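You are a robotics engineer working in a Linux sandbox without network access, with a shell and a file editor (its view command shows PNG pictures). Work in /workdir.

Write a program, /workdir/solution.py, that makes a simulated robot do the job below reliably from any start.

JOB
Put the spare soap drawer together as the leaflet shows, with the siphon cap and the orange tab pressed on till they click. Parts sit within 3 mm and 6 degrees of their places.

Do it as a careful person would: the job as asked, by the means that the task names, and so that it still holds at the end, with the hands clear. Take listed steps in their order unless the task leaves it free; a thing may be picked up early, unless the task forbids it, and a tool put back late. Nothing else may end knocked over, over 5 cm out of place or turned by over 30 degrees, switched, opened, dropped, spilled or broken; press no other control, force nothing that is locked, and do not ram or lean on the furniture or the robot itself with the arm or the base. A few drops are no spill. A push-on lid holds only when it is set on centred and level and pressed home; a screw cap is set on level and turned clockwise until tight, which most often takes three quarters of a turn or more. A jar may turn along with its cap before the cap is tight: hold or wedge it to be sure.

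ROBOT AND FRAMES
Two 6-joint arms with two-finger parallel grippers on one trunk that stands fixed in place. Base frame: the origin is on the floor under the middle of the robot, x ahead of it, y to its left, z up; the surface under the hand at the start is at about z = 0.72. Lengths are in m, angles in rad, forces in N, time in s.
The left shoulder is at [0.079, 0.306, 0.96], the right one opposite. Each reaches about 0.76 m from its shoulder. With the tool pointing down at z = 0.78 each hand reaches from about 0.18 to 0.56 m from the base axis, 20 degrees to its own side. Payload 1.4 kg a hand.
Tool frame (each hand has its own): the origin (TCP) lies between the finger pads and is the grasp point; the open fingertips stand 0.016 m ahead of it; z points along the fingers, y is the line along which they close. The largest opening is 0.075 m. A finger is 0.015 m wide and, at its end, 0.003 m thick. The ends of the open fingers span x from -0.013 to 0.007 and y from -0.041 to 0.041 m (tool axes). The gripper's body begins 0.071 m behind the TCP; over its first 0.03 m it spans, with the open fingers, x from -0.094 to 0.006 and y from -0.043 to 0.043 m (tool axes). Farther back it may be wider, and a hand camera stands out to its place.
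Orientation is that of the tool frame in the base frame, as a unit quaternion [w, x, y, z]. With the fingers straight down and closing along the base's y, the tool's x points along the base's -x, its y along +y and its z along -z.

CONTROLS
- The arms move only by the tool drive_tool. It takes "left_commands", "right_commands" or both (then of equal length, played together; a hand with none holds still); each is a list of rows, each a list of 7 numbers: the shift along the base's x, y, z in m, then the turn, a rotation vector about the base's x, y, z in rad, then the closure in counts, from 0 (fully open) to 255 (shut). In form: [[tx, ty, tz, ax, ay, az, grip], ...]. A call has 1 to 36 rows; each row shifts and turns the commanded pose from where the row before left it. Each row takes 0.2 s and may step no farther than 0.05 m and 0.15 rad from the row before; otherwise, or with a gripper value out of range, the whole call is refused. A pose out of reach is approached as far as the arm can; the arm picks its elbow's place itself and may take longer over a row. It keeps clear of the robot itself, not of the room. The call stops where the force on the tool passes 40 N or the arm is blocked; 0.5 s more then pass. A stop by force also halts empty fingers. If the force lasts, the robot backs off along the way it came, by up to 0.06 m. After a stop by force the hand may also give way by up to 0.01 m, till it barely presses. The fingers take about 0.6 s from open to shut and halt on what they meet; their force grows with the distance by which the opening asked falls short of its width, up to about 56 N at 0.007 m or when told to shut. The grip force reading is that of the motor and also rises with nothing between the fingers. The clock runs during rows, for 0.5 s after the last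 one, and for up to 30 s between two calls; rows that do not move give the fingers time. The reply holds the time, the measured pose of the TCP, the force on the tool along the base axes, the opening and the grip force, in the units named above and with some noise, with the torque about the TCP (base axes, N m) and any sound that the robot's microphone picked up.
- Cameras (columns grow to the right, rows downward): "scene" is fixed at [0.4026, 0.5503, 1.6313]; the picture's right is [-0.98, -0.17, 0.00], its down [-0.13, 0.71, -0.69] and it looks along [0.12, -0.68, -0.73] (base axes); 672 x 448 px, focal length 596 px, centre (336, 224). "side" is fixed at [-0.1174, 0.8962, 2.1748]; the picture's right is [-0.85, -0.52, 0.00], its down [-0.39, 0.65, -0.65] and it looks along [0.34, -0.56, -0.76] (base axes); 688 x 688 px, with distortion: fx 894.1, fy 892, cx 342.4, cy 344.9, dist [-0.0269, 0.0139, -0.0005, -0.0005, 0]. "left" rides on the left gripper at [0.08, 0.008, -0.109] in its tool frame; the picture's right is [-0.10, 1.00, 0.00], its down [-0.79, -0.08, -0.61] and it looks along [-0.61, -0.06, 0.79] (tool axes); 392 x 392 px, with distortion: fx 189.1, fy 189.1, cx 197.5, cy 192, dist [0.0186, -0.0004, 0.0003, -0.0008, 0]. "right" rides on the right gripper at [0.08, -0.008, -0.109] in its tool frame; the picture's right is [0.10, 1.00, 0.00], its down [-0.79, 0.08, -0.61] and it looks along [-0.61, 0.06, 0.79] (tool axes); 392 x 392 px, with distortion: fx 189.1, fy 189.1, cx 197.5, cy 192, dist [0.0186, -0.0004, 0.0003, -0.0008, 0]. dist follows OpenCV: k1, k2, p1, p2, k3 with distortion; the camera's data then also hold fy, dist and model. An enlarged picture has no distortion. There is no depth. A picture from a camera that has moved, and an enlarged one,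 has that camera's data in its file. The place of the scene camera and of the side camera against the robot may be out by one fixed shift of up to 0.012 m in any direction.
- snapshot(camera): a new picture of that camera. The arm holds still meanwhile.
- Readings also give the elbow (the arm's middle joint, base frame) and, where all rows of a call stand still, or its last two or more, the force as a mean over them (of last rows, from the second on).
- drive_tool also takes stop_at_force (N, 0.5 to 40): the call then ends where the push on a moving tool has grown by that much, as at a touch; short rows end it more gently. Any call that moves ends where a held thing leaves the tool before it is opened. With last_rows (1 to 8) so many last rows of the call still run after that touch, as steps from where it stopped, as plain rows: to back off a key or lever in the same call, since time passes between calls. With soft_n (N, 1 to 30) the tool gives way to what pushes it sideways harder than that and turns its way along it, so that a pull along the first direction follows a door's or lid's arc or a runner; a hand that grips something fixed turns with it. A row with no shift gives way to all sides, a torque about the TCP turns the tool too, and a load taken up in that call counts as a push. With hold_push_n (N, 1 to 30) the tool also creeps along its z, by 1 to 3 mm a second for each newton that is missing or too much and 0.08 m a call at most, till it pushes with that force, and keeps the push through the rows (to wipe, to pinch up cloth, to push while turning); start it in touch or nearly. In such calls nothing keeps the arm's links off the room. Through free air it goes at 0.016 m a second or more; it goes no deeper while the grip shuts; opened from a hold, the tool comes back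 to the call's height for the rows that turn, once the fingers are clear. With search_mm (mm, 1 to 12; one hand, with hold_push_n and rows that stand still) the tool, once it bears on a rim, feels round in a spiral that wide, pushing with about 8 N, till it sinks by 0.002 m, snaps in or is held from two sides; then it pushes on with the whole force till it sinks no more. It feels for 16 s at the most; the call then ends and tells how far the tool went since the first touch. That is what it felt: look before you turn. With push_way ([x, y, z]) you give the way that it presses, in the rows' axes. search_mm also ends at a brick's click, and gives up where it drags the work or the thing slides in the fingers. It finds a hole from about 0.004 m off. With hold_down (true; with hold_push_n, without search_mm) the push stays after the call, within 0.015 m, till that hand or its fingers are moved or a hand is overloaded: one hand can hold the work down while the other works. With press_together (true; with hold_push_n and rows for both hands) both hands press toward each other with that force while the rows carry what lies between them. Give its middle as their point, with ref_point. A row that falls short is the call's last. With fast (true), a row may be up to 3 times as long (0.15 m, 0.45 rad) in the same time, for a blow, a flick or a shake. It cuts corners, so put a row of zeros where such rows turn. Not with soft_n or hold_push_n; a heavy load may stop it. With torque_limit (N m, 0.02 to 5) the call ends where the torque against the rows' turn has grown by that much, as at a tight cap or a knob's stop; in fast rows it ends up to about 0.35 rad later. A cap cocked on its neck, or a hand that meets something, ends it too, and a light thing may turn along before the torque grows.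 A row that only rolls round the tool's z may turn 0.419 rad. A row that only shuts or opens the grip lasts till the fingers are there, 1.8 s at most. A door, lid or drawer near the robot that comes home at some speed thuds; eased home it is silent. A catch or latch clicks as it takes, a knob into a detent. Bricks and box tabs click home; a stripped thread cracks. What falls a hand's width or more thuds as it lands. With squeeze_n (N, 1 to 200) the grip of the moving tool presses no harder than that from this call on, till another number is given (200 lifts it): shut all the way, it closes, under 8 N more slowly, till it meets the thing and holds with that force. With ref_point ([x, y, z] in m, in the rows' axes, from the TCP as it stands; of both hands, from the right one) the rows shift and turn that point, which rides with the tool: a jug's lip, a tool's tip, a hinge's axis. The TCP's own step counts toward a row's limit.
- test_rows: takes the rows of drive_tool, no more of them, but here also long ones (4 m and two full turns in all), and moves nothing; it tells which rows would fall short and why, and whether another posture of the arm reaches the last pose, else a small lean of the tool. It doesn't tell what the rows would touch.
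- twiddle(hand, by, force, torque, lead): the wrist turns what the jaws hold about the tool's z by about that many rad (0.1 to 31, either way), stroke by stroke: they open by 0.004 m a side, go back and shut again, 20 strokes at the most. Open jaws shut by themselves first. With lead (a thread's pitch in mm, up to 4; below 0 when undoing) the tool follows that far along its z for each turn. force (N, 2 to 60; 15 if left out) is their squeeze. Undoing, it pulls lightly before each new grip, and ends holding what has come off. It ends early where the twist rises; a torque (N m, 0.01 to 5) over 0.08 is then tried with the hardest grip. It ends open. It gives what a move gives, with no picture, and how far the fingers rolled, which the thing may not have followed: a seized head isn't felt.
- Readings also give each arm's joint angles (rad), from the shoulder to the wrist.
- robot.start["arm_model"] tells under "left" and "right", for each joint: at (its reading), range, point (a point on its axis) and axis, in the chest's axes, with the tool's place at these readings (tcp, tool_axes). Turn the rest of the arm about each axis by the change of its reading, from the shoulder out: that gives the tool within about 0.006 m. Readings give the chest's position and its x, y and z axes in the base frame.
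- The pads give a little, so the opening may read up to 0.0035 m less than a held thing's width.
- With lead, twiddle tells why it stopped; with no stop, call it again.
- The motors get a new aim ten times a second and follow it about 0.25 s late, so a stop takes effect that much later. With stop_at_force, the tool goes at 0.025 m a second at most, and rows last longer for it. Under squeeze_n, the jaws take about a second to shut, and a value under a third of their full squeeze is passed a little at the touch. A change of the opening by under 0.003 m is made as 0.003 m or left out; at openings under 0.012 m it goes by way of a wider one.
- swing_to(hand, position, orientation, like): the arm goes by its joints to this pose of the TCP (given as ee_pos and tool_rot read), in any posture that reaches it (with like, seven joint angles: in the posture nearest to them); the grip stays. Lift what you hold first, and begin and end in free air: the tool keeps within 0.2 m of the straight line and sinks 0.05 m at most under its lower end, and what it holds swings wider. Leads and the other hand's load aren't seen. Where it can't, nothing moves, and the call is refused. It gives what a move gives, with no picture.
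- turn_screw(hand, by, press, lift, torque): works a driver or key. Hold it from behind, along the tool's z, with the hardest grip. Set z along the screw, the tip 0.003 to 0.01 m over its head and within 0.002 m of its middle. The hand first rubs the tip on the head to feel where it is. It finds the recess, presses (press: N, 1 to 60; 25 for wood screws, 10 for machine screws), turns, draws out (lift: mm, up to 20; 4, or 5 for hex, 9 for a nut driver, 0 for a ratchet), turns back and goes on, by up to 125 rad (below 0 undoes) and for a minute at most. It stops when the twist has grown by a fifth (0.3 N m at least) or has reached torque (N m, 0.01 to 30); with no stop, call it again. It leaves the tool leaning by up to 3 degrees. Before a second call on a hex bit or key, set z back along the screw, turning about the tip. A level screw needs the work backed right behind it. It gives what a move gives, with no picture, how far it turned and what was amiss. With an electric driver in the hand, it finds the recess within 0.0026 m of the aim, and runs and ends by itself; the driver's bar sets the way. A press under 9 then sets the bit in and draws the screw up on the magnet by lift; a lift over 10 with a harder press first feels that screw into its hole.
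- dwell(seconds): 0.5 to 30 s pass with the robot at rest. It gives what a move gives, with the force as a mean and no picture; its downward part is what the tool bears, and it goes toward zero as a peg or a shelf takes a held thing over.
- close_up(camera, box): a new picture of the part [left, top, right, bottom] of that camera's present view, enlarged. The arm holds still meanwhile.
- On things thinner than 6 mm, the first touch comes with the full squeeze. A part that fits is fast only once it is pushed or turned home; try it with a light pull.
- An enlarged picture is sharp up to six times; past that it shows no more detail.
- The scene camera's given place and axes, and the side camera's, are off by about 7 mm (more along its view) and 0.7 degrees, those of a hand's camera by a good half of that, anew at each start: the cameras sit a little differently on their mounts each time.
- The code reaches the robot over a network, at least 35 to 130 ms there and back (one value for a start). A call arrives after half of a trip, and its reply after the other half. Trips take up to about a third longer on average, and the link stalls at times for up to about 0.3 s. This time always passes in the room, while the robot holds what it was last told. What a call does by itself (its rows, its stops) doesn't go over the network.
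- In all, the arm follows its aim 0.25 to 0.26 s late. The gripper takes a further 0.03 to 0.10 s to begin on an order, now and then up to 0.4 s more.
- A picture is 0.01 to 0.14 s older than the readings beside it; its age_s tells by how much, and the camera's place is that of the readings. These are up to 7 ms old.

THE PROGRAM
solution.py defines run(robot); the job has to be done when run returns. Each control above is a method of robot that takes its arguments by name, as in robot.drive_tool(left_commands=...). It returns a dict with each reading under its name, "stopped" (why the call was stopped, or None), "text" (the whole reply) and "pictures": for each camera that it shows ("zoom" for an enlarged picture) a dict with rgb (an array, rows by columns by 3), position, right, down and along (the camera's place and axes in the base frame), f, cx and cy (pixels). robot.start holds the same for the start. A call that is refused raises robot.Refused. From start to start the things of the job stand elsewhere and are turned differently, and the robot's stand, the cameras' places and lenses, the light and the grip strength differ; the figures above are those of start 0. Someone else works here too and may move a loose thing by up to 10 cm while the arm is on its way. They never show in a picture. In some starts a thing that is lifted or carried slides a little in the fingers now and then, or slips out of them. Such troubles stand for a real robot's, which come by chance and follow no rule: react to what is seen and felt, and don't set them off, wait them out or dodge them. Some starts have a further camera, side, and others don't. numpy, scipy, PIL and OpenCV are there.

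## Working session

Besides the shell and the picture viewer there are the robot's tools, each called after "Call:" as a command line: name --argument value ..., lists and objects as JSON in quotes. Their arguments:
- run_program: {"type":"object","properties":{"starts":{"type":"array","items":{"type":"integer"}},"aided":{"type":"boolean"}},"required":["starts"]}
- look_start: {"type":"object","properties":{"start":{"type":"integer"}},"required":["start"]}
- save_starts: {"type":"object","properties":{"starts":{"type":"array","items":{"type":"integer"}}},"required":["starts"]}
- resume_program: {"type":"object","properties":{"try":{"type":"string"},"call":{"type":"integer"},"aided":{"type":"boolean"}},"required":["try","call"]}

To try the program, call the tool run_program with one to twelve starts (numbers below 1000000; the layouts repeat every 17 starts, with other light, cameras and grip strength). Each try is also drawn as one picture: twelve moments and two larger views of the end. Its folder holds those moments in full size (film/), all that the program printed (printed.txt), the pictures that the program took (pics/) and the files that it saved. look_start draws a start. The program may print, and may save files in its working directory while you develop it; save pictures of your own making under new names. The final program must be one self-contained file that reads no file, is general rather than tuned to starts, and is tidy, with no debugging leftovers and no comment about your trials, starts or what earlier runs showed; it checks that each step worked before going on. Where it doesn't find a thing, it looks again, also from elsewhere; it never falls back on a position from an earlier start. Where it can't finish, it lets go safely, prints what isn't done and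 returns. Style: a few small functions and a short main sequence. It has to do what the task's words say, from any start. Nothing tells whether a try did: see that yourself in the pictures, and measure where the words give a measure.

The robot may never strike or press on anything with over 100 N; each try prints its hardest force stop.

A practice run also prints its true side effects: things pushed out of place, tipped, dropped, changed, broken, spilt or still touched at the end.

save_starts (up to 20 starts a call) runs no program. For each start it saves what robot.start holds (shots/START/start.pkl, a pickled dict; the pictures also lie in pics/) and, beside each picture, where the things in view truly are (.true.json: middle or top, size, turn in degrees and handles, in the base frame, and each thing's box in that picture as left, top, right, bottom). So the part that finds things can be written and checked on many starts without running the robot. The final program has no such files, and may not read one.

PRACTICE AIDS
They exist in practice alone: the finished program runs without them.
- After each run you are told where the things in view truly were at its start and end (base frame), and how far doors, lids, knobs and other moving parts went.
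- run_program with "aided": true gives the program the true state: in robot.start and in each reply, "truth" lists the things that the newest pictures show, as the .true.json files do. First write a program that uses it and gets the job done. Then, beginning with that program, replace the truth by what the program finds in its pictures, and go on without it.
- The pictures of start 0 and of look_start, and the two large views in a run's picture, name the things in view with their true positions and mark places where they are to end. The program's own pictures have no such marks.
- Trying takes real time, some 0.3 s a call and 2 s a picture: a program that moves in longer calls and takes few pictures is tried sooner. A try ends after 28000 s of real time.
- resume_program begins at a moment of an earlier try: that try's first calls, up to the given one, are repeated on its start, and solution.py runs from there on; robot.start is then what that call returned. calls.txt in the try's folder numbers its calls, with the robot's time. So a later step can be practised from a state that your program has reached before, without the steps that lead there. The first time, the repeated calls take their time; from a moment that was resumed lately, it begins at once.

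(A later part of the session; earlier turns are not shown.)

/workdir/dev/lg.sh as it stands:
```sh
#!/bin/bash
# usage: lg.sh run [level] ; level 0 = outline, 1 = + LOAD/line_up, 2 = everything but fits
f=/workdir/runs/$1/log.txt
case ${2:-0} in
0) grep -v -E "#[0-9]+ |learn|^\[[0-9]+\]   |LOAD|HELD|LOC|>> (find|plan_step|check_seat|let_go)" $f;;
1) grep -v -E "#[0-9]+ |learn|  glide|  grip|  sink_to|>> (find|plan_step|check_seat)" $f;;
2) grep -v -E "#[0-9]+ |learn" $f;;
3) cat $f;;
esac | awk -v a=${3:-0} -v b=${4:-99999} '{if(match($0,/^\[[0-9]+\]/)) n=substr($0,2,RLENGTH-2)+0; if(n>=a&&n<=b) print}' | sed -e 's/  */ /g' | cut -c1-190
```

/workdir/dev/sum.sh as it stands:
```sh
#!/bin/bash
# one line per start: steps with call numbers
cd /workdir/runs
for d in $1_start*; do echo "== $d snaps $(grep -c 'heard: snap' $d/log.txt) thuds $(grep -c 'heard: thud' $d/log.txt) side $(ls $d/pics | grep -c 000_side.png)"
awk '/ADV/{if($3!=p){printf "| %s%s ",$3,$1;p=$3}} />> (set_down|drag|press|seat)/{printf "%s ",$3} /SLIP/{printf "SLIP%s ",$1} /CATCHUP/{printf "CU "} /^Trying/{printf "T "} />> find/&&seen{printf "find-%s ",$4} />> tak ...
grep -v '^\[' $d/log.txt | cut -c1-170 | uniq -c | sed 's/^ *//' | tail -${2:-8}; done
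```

```bash
cd /workdir && dev/sum.sh 032
```

```text
== 032_start51 snaps 1 thuds 0 side 1
| gate[34] seat | sieve[151] seat | cup[196] seat | cap[278] set_down seat press | grid[412] seat | tab[462] T find-tab T find-tab T find-tab 
3 Trying again: the tab is not where it was.
1 Stopped: the tab is not where it was. Not done: tab, panel
1 real 2086 s, cpu 336, 577 calls
== 032_start52 snaps 2 thuds 0 side 1
| gate[33] drag find-drawer seat | sieve[136] set_down find-cup T drag find-drawer find-sieve T set_down seat | cup[297] seat | cap[353] set_down seat press | grid[450] seat | tab[488] seat T set_down seat press | panel[607] drag find-drawer seat 
2 Trying again: something was moved meanwhile.
1 Trying again: the tab has swung in the fingers.
1 real 2562 s, cpu 321, 684 calls
== 032_start55 snaps 2 thuds 0 side 1
| gate[33] seat | sieve[100] seat | cup[146] seat | cap[208] set_down seat press | grid[308] seat | tab[351] T find-tab set_down seat press | panel[464] seat 
1 Trying again: the tab is not where it was.
1 real 1930 s, cpu 225, 514 calls
== 032_start56 snaps 2 thuds 0 side 1
| gate[34] seat | sieve[111] set_down drag find-drawer set_down seat | cup[260] seat | cap[310] set_down seat press | grid[446] seat | tab[491] set_down seat T set_down seat press | panel[635] drag find-drawer seat 
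1 Trying again: the tab has swung in the fingers.
1 real 2755 s, cpu 321, 731 calls
== 032_start58 snaps 2 thuds 0 side 1
| gate[36] seat | sieve[120] drag find-drawer set_down set_down drag find-drawer seat | cup[304] seat | cap[359] seat press | grid[552] seat | tab[605] seat press | panel[680] drag find-drawer set_down seat 
1 real 3100 s, cpu 287, 797 calls
== 032_start59 snaps 2 thuds 0 side 1
| gate[36] SLIP[79] T find-gate seat | sieve[156] set_down seat | cup[254] set_down seat | cap[333] seat press | grid[408] seat | tab[459] seat press CU | panel[529] set_down find-panel seat 
1 Trying again: the part slipped out of the fingers.
1 real 2173 s, cpu 235, 620 calls
== 032_start63 snaps 2 thuds 0 side 1
| gate[34] seat CU T set_down T find-gate T set_down T find-gate set_down seat | sieve[315] seat | cup[365] set_down seat | cap[458] seat press | grid[554] seat | tab[623] set_down seat press | panel[770] seat 
1 Trying again: the gate has swung in the fingers.
1 Trying again: the gate is not where it was.
1 Trying again: the gate is not to be seen in the hand.
1 Trying again: the gate is not where it was.
1 real 2954 s, cpu 326, 837 calls
== 032_start64 snaps 2 thuds 0 side 1
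| gate[35] seat | sieve[118] seat | cup[161] seat | cap[224] set_down seat press | grid[361] seat | tab[403] seat press | panel[497] seat SLIP[517] T find-panel seat 
1 Trying again: the part slipped out of the fingers.
1 real 2129 s, cpu 237, 588 calls
== 032_start65 snaps 2 thuds 0 side 1
| gate[35] seat | sieve[142] seat | cup[188] seat T set_down SLIP[208] T find-cup seat | cap[271] set_down seat press | grid[416] seat | tab[484] seat T set_down seat press | panel[587] set_down find-panel seat 
1 Trying again: the right arm met something.
1 Trying again: the part slipped out of the fingers.
1 Trying again: the right hand is not to be made out over the drawer body.
1 real 2902 s, cpu 422, 723 calls
== 032_start66 snaps 2 thuds 0 side 1
| gate[35] seat | sieve[124] seat | cup[168] seat | cap[223] seat press | grid[291] seat | tab[334] seat press | panel[412] seat 
1 real 1815 s, cpu 193, 462 calls
```

```bash
cd /workdir && dev/lg.sh 032_start51 3 462 530 | cut -c1-200 | head -90; echo; dev/lg.sh 032_start55 3 351 385 | cut -c1-200 | head -50
```

```text
[462] #411 check_seat fit grid 0.90 1003 [ 0.2 0.1 -0.5 0.3 -0.1 -0.1]
[462] #412 check_seat fit grid 0.90 1003 [ 0.1 -0.3 0.4 0.3 -0.1 -0.1]
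[462] << check_seat grid MISFIT [ 0.1 -0.3 0.4 -0. -0.3 0.1]
[462] ADV tab t=1727
[464] #413 has_left fit body 0.84 2227 [-0.4 -0.1 0.1 0. 0.4 0.1]
[464] #414 has_left fit tab 0.81 102 [-0. 0. -0. 0. 0. -0.2]
[464] #415 has_left fit panel 0.78 648 [-0.2 -0.3 0.3 -0.1 -0.1 -0.1]
[464] >> plan_step tab
[464] << plan_step right tilt 26 w 38.0 cost 8.5 [243.34 -63.12 0. ] q [-0.22 0.76 1.75 0.25 0.34 -0.19]
[464] >> take
[467] #416 has_left fit body 0.84 2260 [-0.2 -0. 0.2 0. 0.3 0. ]
[467] #417 has_left fit tab 0.81 102 [-0. 0. -0. 0. -0. -0.2]
[467] #418 has_left fit panel 0.78 648 [-0.2 -0.3 0.3 -0.1 -0.1 -0. ]
[468] grip calls 1 54.0 ->54.3
[469] #419 sight search tab 0.39 94 [ 9. 2. -5.5 -1.3 -2.3 -3. ]
Trying again: the tab is not where it was.
[469] ADV tab t=1748
[471] #420 has_left fit body 0.84 2260 [-0.2 -0. 0.2 0. 0.2 0. ]
[471] #421 has_left fit panel 0.78 648 [-0.2 -0.3 0.3 -0.1 -0.1 -0.1]
[471] >> find tab
[476] #422 examine search tab 0.41 176 [-19.4 -7.7 0. -0.2 -0.1 9.6]
[478] #423 examine search tab 0.25 140 [ 0.2 2. -0. 0.6 -0.3 14.5]
[480] #424 examine search tab 0.30 192 [-25.1 0.8 0.5 -0.5 -0.1 18.3]
[482] #425 examine search tab 0.30 156 [-17.7 -7.1 -0.6 -0. -0.3 16.7]
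[484] #426 examine search tab 0.31 145 [ -3. -0.3 -1.3 -0.2 0. -18.6]
[484] #427 examine search tab 0.31 145 [ -3. -0.3 -1.3 -0.2 0. -18.6]
[486] #428 examine search tab 0.31 152 [-0.3 2.6 -0. 0.1 0.3 8.2]
[486] #429 examine search tab 0.28 114 [-12.2 2.3 -1.9 -0.7 -0.3 19.6]
[488] #430 examine search tab 0.26 254 [-6.3 -2.9 0.3 0.5 0.1 -1.9]
[488] #431 examine search tab 0.30 189 [-5.5 0.6 -3.2 -0. 0.5 -6.5]
[490] #432 examine search tab 0.34 161 [-22.3 -7.9 0.2 -0. -1. 36.4]
[490] #433 examine search tab 0.30 157 [-20.4 -6.8 0.5 -0.1 -0.3 7.7]
[492] #434 examine search tab 0.94 9 [-18.7 14.5 -0.3 -0.2 -0. -37.7]
[492] #435 examine search tab 0.44 110 [-21.4 -1.5 0.7 0.1 0.6 -19.9]
[494] #436 examine search tab 0.30 122 [-24.2 3.7 -1.5 -0.1 -0.1 17.9]
[494] #437 examine search tab 0.28 147 [-8.4 3.1 -3.4 0.5 -0.6 11.8]
[496] #438 examine search tab 0.34 229 [-1.9 -1. -0.5 0.9 -2.2 10. ]
[496] #439 examine search tab 0.37 139 [-2.1 4.2 -1.1 0.2 -0.4 11.4]
[498] #440 examine_tumbled fit tab 0.27 144 [ 1.4 0.9 -1.5 4.1 -1.6 0.5]
[498] #441 examine_tumbled fit tab 0.33 132 [-1.6 -0.8 -0.9 5.8 0.4 -5.1]
[498] #442 examine_tumbled fit tab 0.20 172 [-1. 0.3 -0.3 1.5 -0.1 0.7]
[498] #443 examine_tumbled fit tab 0.31 92 [ 1.2 0.9 -1.5 2.2 0.8 -2.4]
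[498] #444 examine_tumbled fit tab 0.22 169 [-0.3 1. -0.1 4.7 2.5 -3.4]
[498] #445 examine_tumbled fit tab 0.28 123 [ 2.1 2.8 -2.3 1.3 -0.4 -3.1]
[498] #446 examine_tumbled fit tab 0.34 229 [ 1.7 -0. -1.2 -1.4 2.6 3.1]
[498] #447 examine_tumbled fit tab 0.47 194 [-1.3 1.6 0.5 -3.9 1.9 3.9]
[498] #448 examine_tumbled fit tab 0.36 171 [-0.7 -0.1 1.2 6.8 -2.3 -0.6]
[498] #449 examine_tumbled fit tab 0.61 104 [ 0.9 2.6 -0.4 13.8 -3.3 -4.7]
[498] #450 examine_tumbled fit tab 0.19 163 [ 1. -0.6 0.5 -4.4 -2.4 -0.2]
[498] #451 examine_tumbled fit tab 0.26 155 [-1.2 0. -0.9 1.5 4.8 -6.1]
[498] #452 examine_tumbled fit tab 0.28 174 [-0.5 1. -1.8 0.9 0.2 0.9]
[498] #453 examine_tumbled fit tab 0.34 166 [ 0. 0.1 -1.3 2.3 -0.9 -3.2]
[498] #454 examine_tumbled fit tab 0.30 210 [-0.4 -1. -0.5 9.7 -2.1 -1.7]
[498] #455 examine_tumbled fit tab 0.61 124 [-1. 0. -1.7 17.4 -5.2 -7.7]
[498] #456 examine_tumbled fit tab 0.21 210 [ 0.1 -0.5 0.1 -1.4 0.9 -2.6]
[498] #457 examine_tumbled fit tab 0.29 144 [ 0.5 -0.5 0.2 -1.7 -2.5 -0.1]
[498] #458 examine_tumbled fit tab 0.33 158 [-0.2 0.2 -0.8 -1.9 -4.4 0.1]
[498] #459 examine_tumbled fit tab 0.68 132 [-0.8 0.3 0.1 -3.6 -4.3 -0.3]
[498] #460 examine_tumbled fit tab 0.29 163 [-1.1 1.1 0.8 -1. 0.9 -1.2]
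[498] #461 examine_tumbled fit tab 0.33 98 [-0.4 2. -0.2 -2.1 -1.2 3.7]
[498] #462 examine_tumbled fit tab 0.35 167 [ 0.5 0.3 -0.4 -0.6 -2.3 2.8]
[498] #463 examine_tumbled fit tab 0.57 117 [ 1.2 0.9 -0.1 -3.4 -3.7 0.4]
[498] #464 examine_tumbled fit tab 0.28 123 [-0.8 -0.7 -0.1 -1.7 3.1 -0.9]
[498] #465 examine_tumbled fit tab 0.34 88 [-0.2 0.4 -0.1 2.4 2.6 -2.8]
[498] #466 examine_tumbled fit tab 0.23 164 [-0.5 -0.8 0.3 -5.5 1.4 2.3]
[498] #467 examine_tumbled fit tab 0.29 137 [-0.7 -1.1 -3.3 -4.4 2.2 5.3]
[498] #468 examine_tumbled fit tab 0.30 140 [ 0.8 -0.7 -1.4 -6.6 1.2 -0.2]
[498] #469 examine_tumbled fit tab 0.39 90 [-2.5 0.8 -0.2 -9.7 -4.1 7.2]
[498] #470 examine_tumbled fit tab 0.32 184 [-2.4 0.9 -2.2 -9.4 0.2 2.5]
[498] #471 examine_tumbled fit tab 0.32 124 [-2.3 -1.7 0.1 -0.2 -1.7 -0. ]
[498] #472 examine_tumbled fit tab 0.22 203 [ 0.3 0.5 -1.2 -5.9 4.9 1.4]
[498] #473 examine_tumbled fit tab 0.39 178 [ -1.8 -0.4 -2.2 -11.9 2.6 4.3]
[498] #474 examine_tumbled fit tab 0.38 172 [ 0.4 -1. 0.1 10.3 2.6 -8. ]
[498] #475 examine_tumbled fit tab 0.50 124 [ 0.1 2.2 2.4 12.4 2. -4.7]
[498] #476 examine_tumbled fit tab 0.29 185 [ -1.6 -1.1 -1.3 -12.1 2. 7.9]
[498] #477 examine_tumbled fit tab 0.34 127 [-1.1 -1.4 -1.3 -3.8 -3.7 7.7]
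[498] #478 examine_tumbled fit tab 0.24 120 [ 1.2 1.1 -0.1 -2.4 -1.1 -6.5]
[498] #479 examine_tumbled fit tab 0.43 96 [ 0.5 -0. -0.1 -4.1 -1.3 -4.9]
[498] #480 examine_tumbled fit tab 0.39 148 [ 2. 0.9 -0.6 3.2 -2.6 2.5]
[498] #481 examine_tumbled fit tab 0.40 119 [ 1. 2.1 -1.8 -1.9 1.1 12.7]
[498] #482 examine_tumbled fit tab 0.29 214 [ 0.4 2.8 -1.1 -0.3 2.2 4.9]
[498] #483 examine_tumbled fit tab 0.37 146 [-1.9 1.9 -0. -1.6 0.9 6.9]
[498] #484 examine_tumbled fit tab 0.34 182 [-0.7 -0.6 -1.5 -2.3 4.2 -2.8]
[498] #485 examine_tumbled fit tab 0.29 109 [-3.9 -0.9 -0. 0.9 -1.8 3.1]
[498] #486 examine_tumbled fit tab 0.30 221 [-0.3 -0.1 0.3 -1. -3.6 0.1]
[498] #487 examine_tumbled fit tab 0.46 146 [-2. 0.6 1.4 -0.6 -3.3 11.3]
[498] #488 examine_tumbled refine tab 0.73 124 [-5. 0.8 1.6 0.2 -0.3 -0.1]
[498] << find tab [134.32 -82.65 11.74] err [-5.93 -4.19 4.74] 180.2
[498] >> plan_step tab
[498] << plan_step right tilt 40 w 38.0 cost 8.1 [254.13 -90.88 0. ] q [-0.2 0.62 2.15 -0.34 0.28 -0.28]

[351] #290 check_seat fit grid 0.86 570 [ 0. 0.1 -0.1 -0.1 0. 0.1]
[351] #291 check_seat fit grid 0.86 570 [ 0.5 -0. 0.3 -0.1 0. 0.1]
[351] << check_seat grid MISFIT [ 0.5 0. 0.3 -0. -0.1 -0.1]
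[351] ADV tab t=1409
[353] #292 has_left fit body 0.80 755 [-0.3 0.1 0.1 -0.1 0.2 0. ]
[353] #293 has_left fit tab 0.92 119 [-0.1 0.3 0.2 -0. -0. 0.2]
[353] #294 has_left fit panel 0.75 516 [-0.2 0.1 -0.2 0. 0. 0.1]
[353] >> plan_step tab
[353] << plan_step left tilt 29 w 28.0 cost 2.3 None q [-0.56 1.21 0.91 0.58 -0.21 -0.36]
[353] >> take
[357] #295 has_left fit body 0.83 1758 [ 0.2 -0.2 0.2 -0. -0.2 0. ]
[357] #296 has_left fit tab 0.91 107 [-0.2 0.2 0.2 -0. -0. 0.1]
[357] #297 has_left fit panel 0.75 516 [-0.2 0. -0.2 0. -0. 0.1]
[358] grip calls 1 44.0 ->44.4
[359] #298 sight search tab 0.88 107 [ 0.4 0.3 0.2 0.2 -0. 3.8]
[360] glide calls 1 by [ -2.8 -2.1 -55.7] miss [-1.3 1.2 0.6 0.1 -0.1 0.1]
[361] #299 sight search tab 0.21 97 [-4.2 -1.2 -9.5 0.2 0. 8.3]
Trying again: the tab is not where it was.
[361] ADV tab t=1441
[363] #300 has_left fit body 0.85 1561 [ 0.3 -0.1 0. -0. -0.2 0.1]
[363] #301 has_left fit panel 0.74 516 [-0.2 0.1 -0.2 0. -0. 0.1]
[363] >> find tab
[364] glide calls 1 by [ 0. 0. 50.] miss [-1. -0.5 -2.7 -0.2 0.2 0. ]
[369] #302 examine search tab 0.82 198 [-1.1 0.6 0.6 -0.8 0.2 9.9]
[369] << find tab [123.15 45.42 7.62] err [-1.43 0.35 0.62] 0.7
[369] >> plan_step tab
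[369] << plan_step right tilt 47 w 38.0 cost 8.3 [168.44 -93.82 0. ] q [0.45 1.2 1.08 0.09 0.23 0.12]
[369] >> take
[372] #303 has_left fit body 0.85 1032 [ 0.2 0. -0.1 -0. -0.2 -0.1]
[372] #304 has_left fit tab 0.89 91 [-0. 0. -0. 0. 0. 0.2]
[372] #305 has_left fit panel 0.77 953 [-0.2 -0.1 -0.1 0.1 -0.1 0.1]
[373] grip calls 1 54.0 ->54.1
[374] #306 sight search tab 0.87 96 [-0.9 0.4 -0.2 0.5 0.2 4.6]
[375] glide calls 1 by [ 0.2 3.4 -48.8] miss [-0.8 0.6 0.4 0.1 0.1 0. ]
[376] #307 sight search tab 0.83 96 [ 1.3 0.1 -0.2 0.2 -0.1 3.8]
[377] glide calls 1 by [ 1.9 -0.6 -23.6] miss [ 0.2 -0.8 -0.4 0.1 -0.2 -0.3]
[378] glide calls 1 by [-0.2 0.8 -6.6] miss [-0.4 -0.5 -1.2 -0.1 -0.1 -0.1]
[378] sink_to calls 0 by 1.2 short -1.2
[379] #308 sight search tab 0.80 72 [-0. -0. 0.1 0.2 -0. 1.7]
[380] grip calls 1 0 ->37.6
[381] glide calls 1 by [ 0. 0. 25.] miss [-1.2 1.4 3.1 0.4 0.2 0.1]
[382] HELD f309 0.73/0.74/0.74 0.75 [ 0.3 -0. -0.5 -0. 0.5 -0. ] open 37.6
[382] >> set_down right
[383] glide calls 1 by [ 0. 0. 40.] miss [ 0.9 -0.6 -2.8 -0. -0. -0.1]
```

```bash
cd /workdir && grep -n "sight\|<< find\|plan_step " runs/032_start51/log.txt | tail -16 | cut -c1-160; cat dev/show.py; python3 dev/show.py 032_start51 419 488 k=1; cp m1.png m2.png; python3 dev/show.py 032_start55 298 299 k=1; python3 -c "
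import cv2,numpy as np
a=cv2.imread('m2.png');b=cv2.imread('m1.png');w=max(a.shape[1],b.shape[1])
cv2.imwrite('m1.png',np.vstack([np.pad(i,((0,0),(0,w-i.shape[1]),(0,0))) for i in (a,b)]))"
```

```text
655:[464] >> plan_step tab
656:[464] << plan_step right tilt 26 w 38.0 cost 8.5 [243.34 -63.12   0.  ] q [-0.22  0.76  1.75  0.25  0.34 -0.19]
662:[469] #419 sight search tab 0.39 94 [ 9.   2.  -5.5 -1.3 -2.3 -3. ]
735:[498] << find tab [134.32 -82.65  11.74] err [-5.93 -4.19  4.74] 180.2
736:[498] >> plan_step tab
737:[498] << plan_step right tilt 40 w 38.0 cost 8.1 [254.13 -90.88   0.  ] q [-0.2   0.62  2.15 -0.34  0.28 -0.28]
743:[503] #492 sight search tab 0.45 107 [ 9.9  3.5 -6.  -2.8 -4.6 -7. ]
816:[532] << find tab [134.57 -80.35   9.83] err [-5.68 -1.89  2.83] 180.2
817:[532] >> plan_step tab
818:[532] << plan_step right tilt 55 w 38.0 cost 8.7 [186.07 -83.37   0.  ] q [-0.16  0.67  2.4  -0.94  0.14 -0.37]
824:[538] #565 sight search tab 0.54 63 [ 8.7  2.2 -4.7 -1.2 -2.4 -3.1]
826:[540] #566 sight search tab 0.46 94 [-8.6  1.4  4.7 -1.3 -2.4 -2.4]
900:[571] << find tab [133.67 -80.59  10.41] err [-6.58 -2.13  3.41] 180.1
901:[571] >> plan_step tab
902:[571] << plan_step right tilt 21 w 38.0 cost 9.9 [-143.42 -207.7     0.  ] q [-0.22  0.93  1.4   0.64  0.37 -0.11]
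908:[576] #639 sight search tab 0.42 106 [12.4  1.7 -5.3 -2.5 -4.7 -5.5]
import sys,cv2,numpy as np,glob
d='/workdir/runs/'+sys.argv[1];k=1;W=1600;ns=[]
for a in sys.argv[2:]:
    if a.startswith('k='): k=float(a[2:])
    else: ns.append(a)
ims=[cv2.imread('%s/f%03d.jpg'%(d,int(n))) if n.isdigit() else cv2.imread(glob.glob(d+'/'+n)[0]) for n in ns]
ims=[cv2.resize(i,None,fx=k,fy=k,interpolation=cv2.INTER_AREA if k<1 else cv2.INTER_CUBIC) for i in ims]
W=max(W,max(i.shape[1] for i in ims));rows=[[]]
for i in ims:
    if sum(j.shape[1] for j in rows[-1])+i.shape[1]>W: rows.append([])
    rows[-1].append(i)
R=[np.hstack([np.pad(i,((0,max(j.shape[0] for j in r)-i.shape[0]),(0,0),(0,0))) for i in r]) for r in rows];W=max(r.shape[1] for r in R)
cv2.imwrite('/workdir/m1.png',np.vstack([np.pad(r,((0,0),(0,W-r.shape[1]),(0,0))) for r in R]))
```

View /workdir/m1.png

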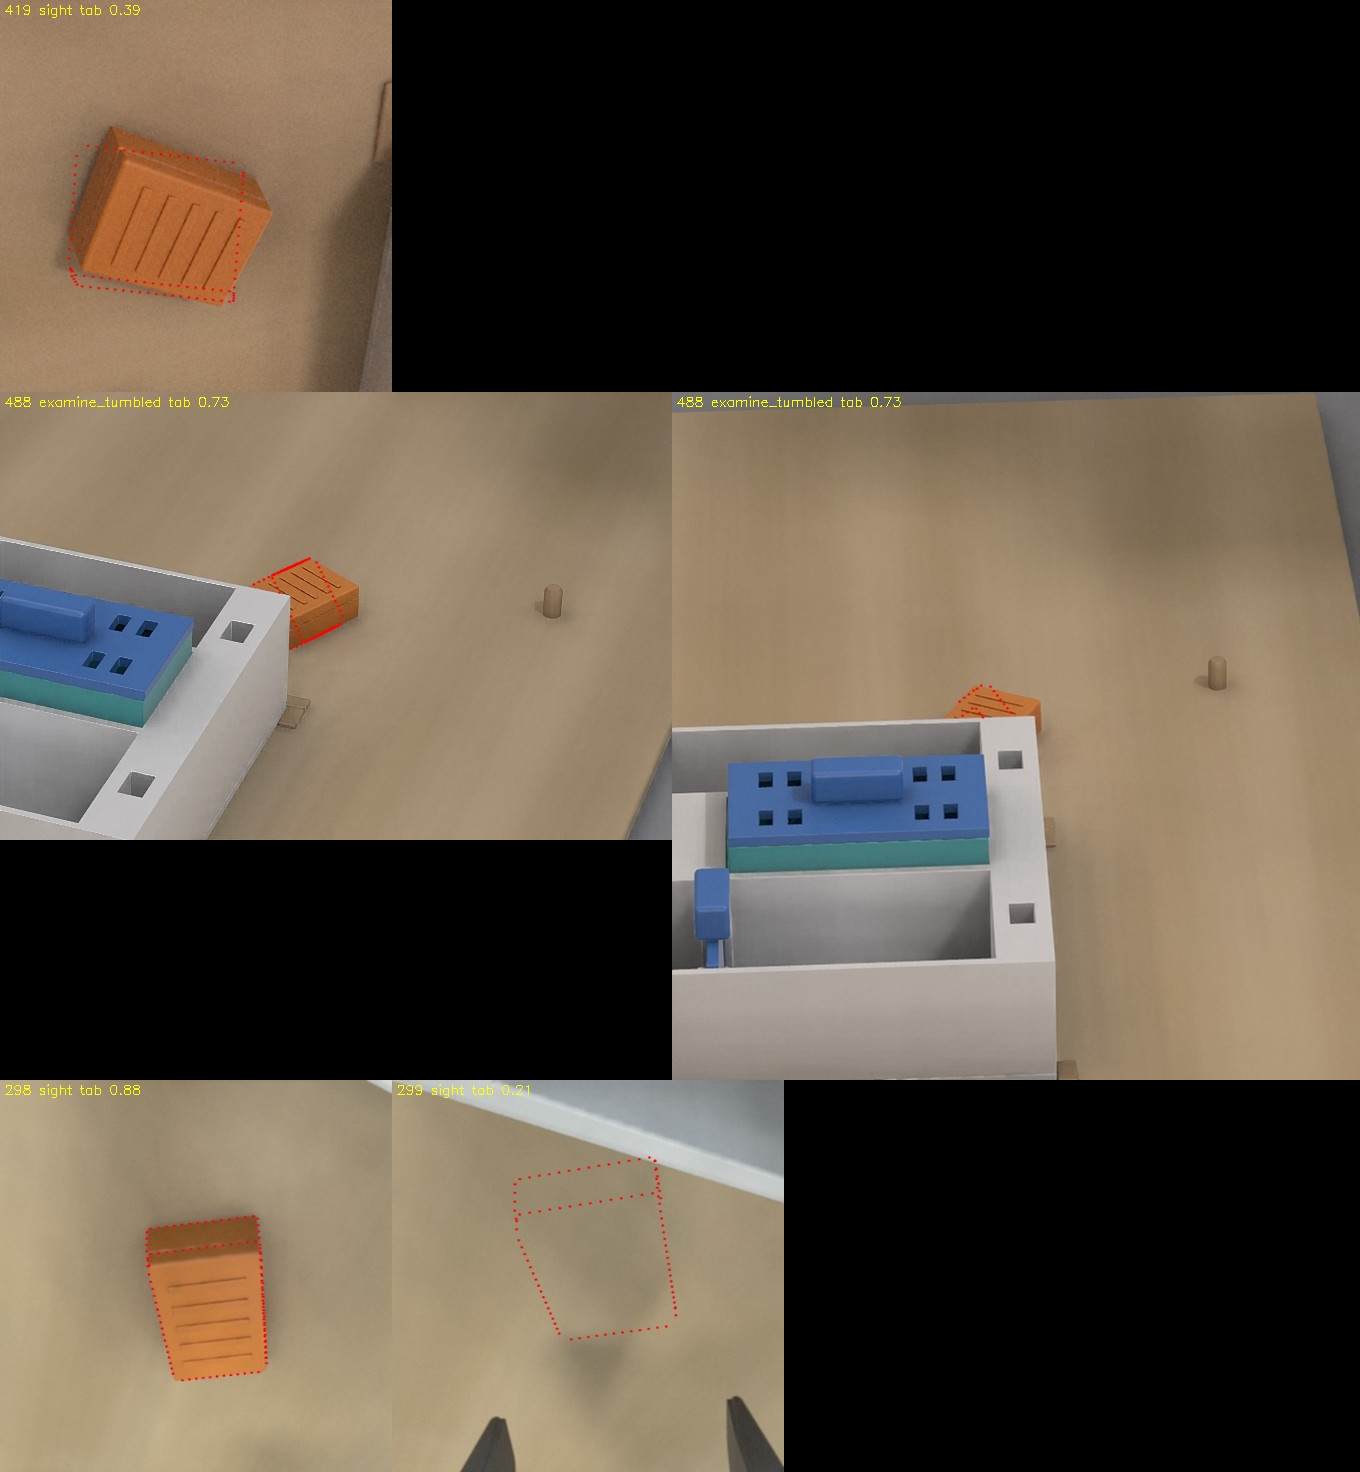

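```bash
cd /workdir && cat src/3_vision.py; cat src/2_shapes.py
```

```text
# ---------------------------------------------------------------- pictures

class View:
    """A picture, its camera's pose in the world, and the (shape, pose) pairs that may hide things."""

    def __init__(self, picture, pose, screens=(), scale=1.0):
        self.picture, self.pose, self.screens = picture, pose, list(screens)
        rgb = cv2.resize(picture["rgb"].astype(np.float32), None, fx=scale, fy=scale,
                         interpolation=cv2.INTER_AREA)
        self.image = cv2.GaussianBlur(rgb + 12, (0, 0), 0.7)
        self.size = np.array(self.image.shape[1::-1])
        self.focal = scale * np.array([picture["f"], picture.get("fy", picture["f"])])
        self.centre = scale * np.array([picture["cx"], picture["cy"]])
        self.lens = picture.get("dist", np.zeros(5))
        self.maps = {}

    def scaled(self, scale):
        return View(self.picture, self.pose, self.screens, min(1.0, scale))

    def project(self, points):
        local = moved(inv(self.pose), np.atleast_2d(points))
        x, y = (local[:, :2] / local[:, 2:].clip(1)).clip(-2, 2).T
        k1, k2, p1, p2, k3 = self.lens
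        r2 = x * x + y * y
        radial = 1 + r2 * (k1 + r2 * (k2 + r2 * k3))
        return self.centre + self.focal * np.c_[x * radial + 2 * p1 * x * y + p2 * (r2 + 2 * x * x),
                                                y * radial + 2 * p2 * x * y + p1 * (r2 + 2 * y * y)]

    def shows(self, points, margin=4):
        pixels = self.project(points)
        return ((pixels > margin) & (pixels < self.size - margin)).all(1)

    def zoom_at(self, point):
        """Pixels per mm at a point."""
        return self.focal[0] / max(20.0, moved(inv(self.pose), point)[2])

    def clear(self, points, shape):
        """Which points are in the picture and not hidden by any other shape."""
        free = self.shows(points)
        for screen, pose in self.screens:
            if screen is not shape:
                back = inv(pose)
                free[free] = ~screen.hides(moved(back, points[free]), moved(back, self.pose[:3, 3]))
        return free

    def edges_near(self, pixels, normals, sigma):
        """Offset along each normal to the likeliest edge, and that edge's contrast."""
        steps = np.arange(-int(2.5 * sigma) - 2, int(2.5 * sigma) + 2.01, 0.5)
        line = pixels[:, None] + steps[:, None] * normals[:, None] - 0.5
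        along = normals[:, None, ::-1] * [-1, 1]
        profile = np.mean([cv2.remap(self.image, (line + k * along).astype(np.float32), None,
                                     cv2.INTER_LINEAR, borderMode=cv2.BORDER_REPLICATE)
                           for k in range(-2, 3)], 0)
        rise = profile[:, 2:] - profile[:, :-2]
        slope = np.sqrt(rise.mean(2) ** 2 + 9 * rise.var(2))
        before, here, after = slope[:, :-2], slope[:, 1:-1], slope[:, 2:]
        contrast = here / profile[:, 2:-2].mean(2) * ((here > before) & (here >= after))
        best = (np.sqrt(contrast) * np.exp(-0.5 * (steps[2:-2] / sigma) ** 2)).argmax(1)
        pick = np.arange(len(pixels)), best
        fine = (before - after)[pick] / ((before - 2 * here + after)[pick] - 1e-9)
        return steps[2:-2][best] + 0.25 * fine.clip(-1, 1), contrast[pick]

    def edge_maps(self):
        """Edge strength for eight directions."""
        if "edges" not in self.maps:
            log = cv2.GaussianBlur(np.log(self.image), (0, 0), 0.6)
            dx, dy = cv2.Sobel(log, -1, 1, 0) / 8, cv2.Sobel(log, -1, 0, 1) / 8
            slopes = np.array([norm(dx * np.cos(a) + dy * np.sin(a), axis=2)
                               for a in np.arange(8) * np.pi / 8], np.float32)
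            pure = (slopes - 1.5 * np.roll(slopes, 4, 0)).clip(0)
            self.maps["edges"] = np.array([cv2.GaussianBlur(m / (m + 0.04), (0, 0), 1.0) for m in pure])
        return self.maps["edges"]


def reported_pose(picture):
    return frame(1000 * np.array(picture["position"]), picture["right"], picture["down"], picture["along"])


def seen_edges(view, shape, pose):
    """The shape's edge points that the view should show, and their normals in the picture."""
    points, ways, _ = shape.outline(moved(inv(pose), view.pose[:3, 3]))
    spots = moved(pose, points)
    run = view.project(moved(pose, points + ways)) - view.project(spots)
    keep = view.clear(spots, shape) & (norm(run, axis=1) > 0.25 * view.zoom_at(moved(pose, shape.middle)))
    return points[keep], unit(run[keep, ::-1] * [1, -1])


Fit = namedtuple("Fit", "pose score count")
Sighting = namedtuple("Sighting", "view shape pose signs")


def twisted(centre, twist):
    """The motion that a twist about a frame's origin and axes stands for."""
    return centre @ nudged(np.eye(4), twist) @ inv(centre)


def adjust(sightings, centre, twists, spread, reach):
    """Finds twists that pull the shapes' edges onto those in the pictures, from up to twice `reach` off.

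    Each shape moves by the sum of the twists times its signs; `spread` tells how large they may well be.
    """
    stiffness, found = np.diag(1 / np.ravel(spread) ** 2), Fit(twists, 0.0, 0)
    for sigma in np.r_[np.geomspace(reach, 0.3, 3 + int(2 * np.log2(reach / 0.3))), 0.3]:
        matches = [m for m in (match(sighting, centre, twists, sigma) for sighting in sightings) if m]
        for _ in range(3 * bool(matches)):
            miss, slopes, trust = map(np.concatenate, zip(*(m(twists) for m in matches)))
            pull = slopes.T * 0.3 * trust / (1 + 4 * miss ** 2)
            step = np.linalg.solve(pull @ slopes + stiffness, pull @ miss + stiffness @ twists.ravel())
            twists = twists - step.reshape(-1, 6)
            found = Fit(twists, np.mean(trust * (abs(miss) < 1)), len(miss))
    return found


def match(sighting, centre, twists, sigma):
    """Pairs edge points with picture edges; gives a function of the twists: misses, slopes, trust."""
    view, shape, start, signs = sighting
    pose = twisted(centre, signs @ twists) @ start
    points, normals = seen_edges(view, shape, pose)
    if len(points) < 8:
        return None
    sigma = max(1.0, sigma * view.zoom_at(moved(pose, shape.middle)))
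    pixels = view.project(moved(pose, points))
    offsets, contrast = view.edges_near(pixels, normals, sigma)

    def misses(trial):
        motion = twisted(centre, signs @ trial)
        spots = moved(motion @ start, points)
        at = [((view.project(spots + step) - pixels) * normals).sum(1) for step in (0, *centre[:3, :3].T / 100)]
        push = 100 * (np.transpose(at[1:]) - at[0][:, None])
        slopes = np.c_[push, np.cross((spots - (motion @ centre)[:3, 3]) @ centre[:3, :3], push)]
        return (at[0] - offsets) / sigma, np.kron(signs, slopes) / sigma, contrast / (contrast + 0.02)
    return misses


def fit(shape, pose, views, reach, spread):
    """The pose nearby in which the shape best suits the views."""
    centre = shift(*moved(pose, shape.middle))
    found = adjust([Sighting(view, shape, pose, [1]) for view in views], centre, np.zeros((1, 6)), spread, reach)
    return found._replace(pose=twisted(centre, found.pose[0]) @ pose)


def crispness(view, shape, pose):
    """How much more contrast than mere grain lies right under the shape's edges."""
    points, normals = seen_edges(view, shape, pose)
    offsets, contrast = view.edges_near(view.project(moved(pose, points)), normals, 1.5)
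    return np.sum(contrast.clip(0, 0.2) * (abs(offsets) < 1.5) - 0.04)


def slide(view, shape, pose, radius, way, by_colour=False):
    """Slides the outline over the picture: "level", "across" the sight or "round" the camera; gives score and pose."""
    eye, middle = view.pose[:3, 3], moved(pose, shape.middle)
    points, ways, inner = shape.outline(moved(inv(pose), eye), len(shape.points) // 300 + 1)
    reach = int(radius * view.zoom_at(middle)) + 1
    pixels = view.project(moved(pose, points))
    run = view.project(moved(pose, points + ways)) - pixels
    bins = np.round(np.arctan2(run[:, 0], -run[:, 1]) * 8 / np.pi).astype(int) % 8
    scores = windows(view, "edges", bins, pixels, reach)
    if by_colour:
        scores = scores * windows(view, shape.colour, 0, view.project(moved(pose, inner[::3])), reach)
    row, column = np.unravel_index(scores.argmax(), scores.shape)
    place, target = middle, view.project(middle)[0] + [column - reach, row - reach]
    plane = AXES[:2] if way == "level" and unit(eye - middle)[2] > 0.3 else view.pose[:3, :2].T
    for _ in range(3):
        here, *beside = view.project([place, *(place + plane)])
        place = place + np.linalg.lstsq(np.transpose(beside - here), target - here)[0] @ plane
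    swing = twisted(shift(*eye), np.r_[0, 0, 0, np.cross(unit(middle - eye), unit(place - eye))])
    return scores.max(), (swing if way == "round" else shift(*(place - middle))) @ pose


def windows(view, kind, layers, pixels, reach):
    """The mean of a map's square neighbourhoods round the given pixels."""
    rim = 64 * (reach // 32 + 1)
    if (kind, rim) not in view.maps:
        maps = view.edge_maps() if kind == "edges" else colour_map(view, kind)[None]
        view.maps[kind, rim] = np.pad(maps, ((0, 0), (rim, rim), (rim, rim)))
    x, y = (pixels.clip(-reach - 1, view.size + reach) + rim - reach).astype(int).T
    return sliding_window_view(view.maps[kind, rim], (2 * reach + 1,) * 2, (1, 2))[layers, y, x].mean(0)


def ranked(trials):
    return sorted(trials, key=lambda trial: -trial[0])


def evidence(found):
    return found.count * (found.score - 0.45)


def spun(shape, pose, angle):
    """The pose turned about the most upright of the shape's own axes, through its middle."""
    axis = AXES[abs(pose[2, :3]).argmax()]
    return pose @ shift(*shape.middle) @ turn(axis, angle) @ shift(*-shape.middle)


def refine(shape, pose, views, spread):
    """Fits from the pose and from a wall's thickness beside it, since parallel edges look alike."""
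    best = fit(shape, pose, views, 2.0, spread)
    for _ in range(3 * (best.score < 0.82)):
        starts = [shift(*step) @ best.pose for step in 2.5 * np.vstack([AXES, -AXES])]
        rival = max((fit(shape, start, views, 1.2, spread) for start in starts), key=evidence)
        if rival.score < best.score + 0.02:
            break
        best = rival
    return best


def search(shape, guesses, views, radius, spread, way="level", tries=4):
    """Slides each guess over the first view, fits the most promising to all views and gives the best."""
    first, likeliest = views[0], guesses[len(guesses) // 2]
    coarse = first.scaled(0.9 / first.zoom_at(moved(likeliest, shape.middle)))
    trials = ranked(slide(coarse, shape, guess, radius, way) for guess in guesses)
    starts = [likeliest] + [pose for _, pose in trials[:tries]]
    best = max((fit(shape, pose, views, np.clip(shape.size / 50, 2.0, 4.5), spread) for pose in starts), key=evidence)
    return refine(shape, best.pose, views, spread)


def along_sight(view, shape, pose, depths, rolls=(0,)):
    """The pose at other depths along the line of sight and rolled about it."""
    middle = moved(pose, shape.middle)
    sight = unit(middle - view.pose[:3, 3])
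    return [shift(*(middle + depth * sight)) @ turn(sight, roll * DEG) @ shift(*-middle) @ pose
            for depth in depths for roll in rolls]


TINTS = {"blue": (-0.33, 0.43, 0.36), "teal": (-0.52, -0.04, 0.36),
         "orange": (0.55, -0.64, 0.36), "plain": (0.01, -0.02, 0.22)}


def colour_map(view, colour):
    """How well each pixel fits a colour (log red/green, log blue/green, tolerance); known things count less."""
    red, green, blue = np.log(view.image).transpose(2, 0, 1)
    u, v, tolerance = TINTS[colour]
    distance = np.hypot((red - green).clip(-0.6, 0.6) - u, (blue - green).clip(-0.7, 0.55) - v)
    unknown, weight = np.ones_like(distance), 0.4 if colour == "plain" else 0.2
    for shape, pose in view.screens:
        for corners in (moved(pose, solid.corners) for solid in shape.solids if shape.colour == colour):
            if moved(inv(view.pose), corners)[:, 2].min() > 5:
                cv2.fillConvexPoly(unknown, cv2.convexHull(view.project(corners).astype(np.int32)), weight)
    return unknown * np.exp(-(distance / tolerance) ** 4)
# ---------------------------------------------------------------- shapes

Solid = namedtuple("Solid", "edges planes corners")
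SAMPLE_STEP = 2.0


def edge(start, end, face_a, face_b, radius=0.0):
    """Samples of an edge, each: point, direction, normals of its two faces, rounding radius."""
    count = max(1, int(norm(end - start) / SAMPLE_STEP + 0.37))
    points = start + np.outer((np.arange(count) + 0.5) / count, end - start)
    return np.c_[points, np.tile(np.r_[unit(end - start), face_a, face_b, radius], (count, 1))]


def frustum(low, high, radius=0.0, ends=(True, True)):
    """The solid between two level rectangles, each given as (z, x0, x1, y0, y1)."""
    inset = radius * np.array([[1, 1, -1, 1, -1], [-1, 1, -1, 1, -1]])
    lo, hi = (np.array([[r[i], r[j], r[0]] for i, j in ((2, 4), (1, 4), (1, 3), (2, 3))])
              for r in np.array([low, high], float) + inset)
    sides = unit(np.cross(np.roll(lo, -1, 0) - lo, hi - lo))
    edges = [edge(lo[i], hi[i], sides[i], sides[i - 1], radius) for i in range(4)]
    for ring, face, wanted in zip((lo, hi), (-Z, Z), ends):
        edges += [edge(ring[i], ring[(i + 1) % 4], sides[i], face, radius) for i in range(4) if wanted]
    normals, corners = np.vstack([sides, sides, Z, -Z]), np.vstack([lo, hi])
    planes = np.c_[normals, (corners @ normals.T).max(0) + 0.7 * radius]
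    return Solid(np.vstack(edges), planes, corners + radius * np.sign(corners - corners.mean(0)))


def box(x0, x1, y0, y1, z0, z1, radius=0.0):
    return frustum((z0, x0, x1, y0, y1), (z1, x0, x1, y0, y1), radius)


def block(width, depth, z0, z1, radius=0.0, x=0.0, y=0.0):
    return box(x - width / 2, x + width / 2, y - depth / 2, y + depth / 2, z0, z1, radius)


def wedge(width, depth, z0, z1, flare, x=0.0, y=0.0, ends=(True, True)):
    """A block whose lower end is smaller by flare = (in x, in y) on each side."""
    top = np.array([z1, x - width / 2, x + width / 2, y - depth / 2, y + depth / 2])
    return frustum(top + [z0 - z1, flare[0], -flare[0], flare[1], -flare[1]], top, ends=ends)


def tub(width, depth, z0, z1, wall):
    x, y = (width - wall) / 2, (depth - wall) / 2
    return ([block(wall, depth, z0, z1, x=side * x) for side in (-1, 1)]
            + [block(width - 2 * wall, wall, z0, z1, y=side * y) for side in (-1, 1)])


def rod(radius, z0, z1, x=0.0, y=0.0, rounding=0.0, bore=0.0):
    """An upright cylinder, with a rounded top and a bore from below if asked."""
    angles = np.arange(24) * np.pi / 12
    out, one = np.c_[np.cos(angles), np.sin(angles), 0 * angles], np.ones((24, 1))
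    foot, head = np.array([x, y, z0], float), np.array([x, y, z1 - rounding], float)
    edges = [edge(foot, head, a, b, radius) for a in (X, -X) for b in (Y, -Y)]
    rings = [(foot, radius, -Z, 1, 0), (head, radius - rounding, Z, 1, rounding)]
    for centre, size, face, side, soft in rings + [(foot, bore, -Z, -1, 0)] * (bore > 0):
        edges.append(np.c_[centre + size * out, np.cross(Z, out), one * face, side * out, one * soft])
    normals = np.vstack([out[::3], Z, -Z])
    limits = np.r_[out[::3] @ foot + 0.9 * radius, z1 - 0.3 * rounding, -z0]
    corners = np.vstack([foot + radius * out[::3], head + rounding * Z + radius * out[::3]])
    return Solid(np.vstack(edges), np.c_[normals, limits], corners)


class Shape:
    """A union of convex solids that knows which of its edges show from where."""

    def __init__(self, solids, colour="plain"):
        self.solids, self.colour = solids, colour
        self.planes = np.array([solid.planes for solid in solids])
        self.corners = np.vstack([solid.corners for solid in solids])
        self.middle = (self.corners.min(0) + self.corners.max(0)) / 2
        self.size = norm(np.ptp(self.corners, axis=0))
        edges = np.vstack([solid.edges[~self.buried(solid.edges, k)] for k, solid in enumerate(solids)])
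        self.points, self.ways, self.face_a, self.face_b, self.radii = np.split(edges, [3, 6, 9, 12], 1)

    def buried(self, edges, owner):
        """Which edge samples vanish in a joint with another solid."""
        others = np.delete(self.planes, owner, 0)
        a, b = edges[:, 6:9], edges[:, 9:12]
        surface = edges[:, :3] + 0.75 * edges[:, 12:] * (a + b)
        probes = np.array([surface + 0.05 * way for way in (a - b, b - a, a + b)])
        return (np.einsum("pnk,sfk->pnsf", probes, others[..., :3]) < others[..., 3]).all(3).any((0, 2))

    def hides(self, points, eye):
        at_points = np.tensordot(points, self.planes[..., :3], (1, 2)) - self.planes[..., 3]
        fall = at_points - (self.planes[..., :3] @ eye - self.planes[..., 3]) + 1e-9
        crossing = at_points / fall
        enter, leave = np.where(fall > 0, crossing, 0).max(2), np.where(fall < 0, crossing, 1).min(2)
        return (enter.clip(0) < leave.clip(None, 1)).any(1)

    def outline(self, eye, stride=1):
        """Visible edge points, their directions, and points on the surface just inside them."""
        points, ways, a, b, radii = (v[::stride] for v in (self.points, self.ways, self.face_a,
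                                                           self.face_b, self.radii))
        sight, sine = unit(eye - points), radii / norm(eye - points, axis=1, keepdims=True)
        out = unit(np.cross(ways, sight))
        out *= np.where((out * (a + b)).sum(1, keepdims=True) < 0, -1, 1)
        facing_a, facing_b = (a * sight).sum(1), (b * sight).sum(1)
        points = points + radii * (out * np.sqrt(1 - sine.clip(0, 1) ** 2) + sine * sight)
        shown = np.where(radii[:, 0] > 0, facing_a * facing_b < 0, np.maximum(facing_a, facing_b) > 0.03)
        shown[shown] = ~self.hides((points + 0.2 * (a + b))[shown], eye)
        return points[shown], ways[shown], (points - 2.5 * out)[shown]


def body_solids():
    walls = [(-80, -77, -75, 95), (77, 80, -75, 95), (-77, 77, 92, 95), (-22, -18.5, -75, 92),
             (31.5, 35, -75, 92), (-18.5, 31.5, 16, 92), (35, 77, 38, 41), (-80, 80, -95, -89.3),
             (-80, 80, -80.7, -75), (-80, -56.3, -89.3, -80.7), (-43.7, 43.7, -89.3, -80.7),
             (56.3, 80, -89.3, -80.7)]
    ribs = [block(4, 3, 3, 48, x=x, y=y) for x in (-75, -24) for y in (16.15, 23.85)]
    stub = wedge(8, 14, 50, 58, (-1.25, -1.25), 6.5, 62)
    return [box(*wall, 0.7, 50) for wall in walls] + ribs + [stub, box(-77, 77, -75, 92, 0.7, 3.8)]


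def gate_solids():
    return [wedge(53.6, 4, 0, 3, (1.2, 1.2), ends=(True, False)), block(53.6, 4, 3, 47), block(26, 12, 47, 61, 2)]


def sieve_solids():
    return tub(40.8, 49.8, 2.4, 44, 2.3) + [wedge(40.8, 49.8, 0, 2.4, (2.4, 2.4)),
                                            block(36.2, 6, 2.4, 50), block(24, 12, 50, 63, 2)]


def cup_solids():
    return tub(48.8, 89.8, 1.8, 56, 2.8) + [wedge(48.8, 89.8, 0, 1.8, (1.8, 1.8)),
                                            rod(4, 6, 36, y=16, rounding=1.5), rod(7.6, 1.8, 6, y=16)]


def cap_solids():
    return [rod(8, 0, 41, rounding=2, bore=4.3)]


def grid_solids():
    bars = [block(width, 90, 5.4, 9, x=x) for width, x in ((7, -21), (15, 0), (7, 21))]
    spans = ((-45, -34.5), (-29.5, -24.5), (-19.5, 19.5), (24.5, 29.5), (34.5, 45))
    webs = [box(x - 5, x + 5, y0, y1, 5.4, 9) for x in (-12.5, 12.5) for y0, y1 in spans]
    return bars + webs + [block(12, 32, 7, 22, 2), wedge(42, 83, 0, 5.4, (1, 1))]


def tab_solids():
    return [block(28, 38, 0, 9), block(28, 38, 7, 14, 1.5)]


def panel_solids():
    pegs = [block(12, 8, 30, 48.5, x=x, y=10.6) for x in (-50, 50)]
    tips = [wedge(12, 8, 27, 30, (1.3, 1.3), x, 10.6, (True, False)) for x in (-50, 50)]
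    return [box(-90, 90, -14, 0, 0, 68, 3), box(-70, 70, 0, 19.6, 48.5, 53.7)] + pegs + tips


FINGER = np.array([(-55, -95, 6.6, 3.4, 25.1), (-40, -54.8, 6.1, 2.7, 19.5),
                   (-11.7, -28.7, 6.3, 0.7, 7.3), (15.2, -6, 5.6, 0, 3)])


@lru_cache(64)
def fingers(opening):
    """Both fingers in the tool frame. FINGER lists cross sections: z, x0, x1, inner y, outer y."""
    one = FINGER + [0, 0, 0, opening / 2, opening / 2]
    other = one[:, [0, 1, 2, 4, 3]] * [1, 1, 1, -1, -1]
    return Shape([frustum(f[k], f[k + 1], ends=(False, k == 2)) for f in (one, other) for k in range(3)])
```

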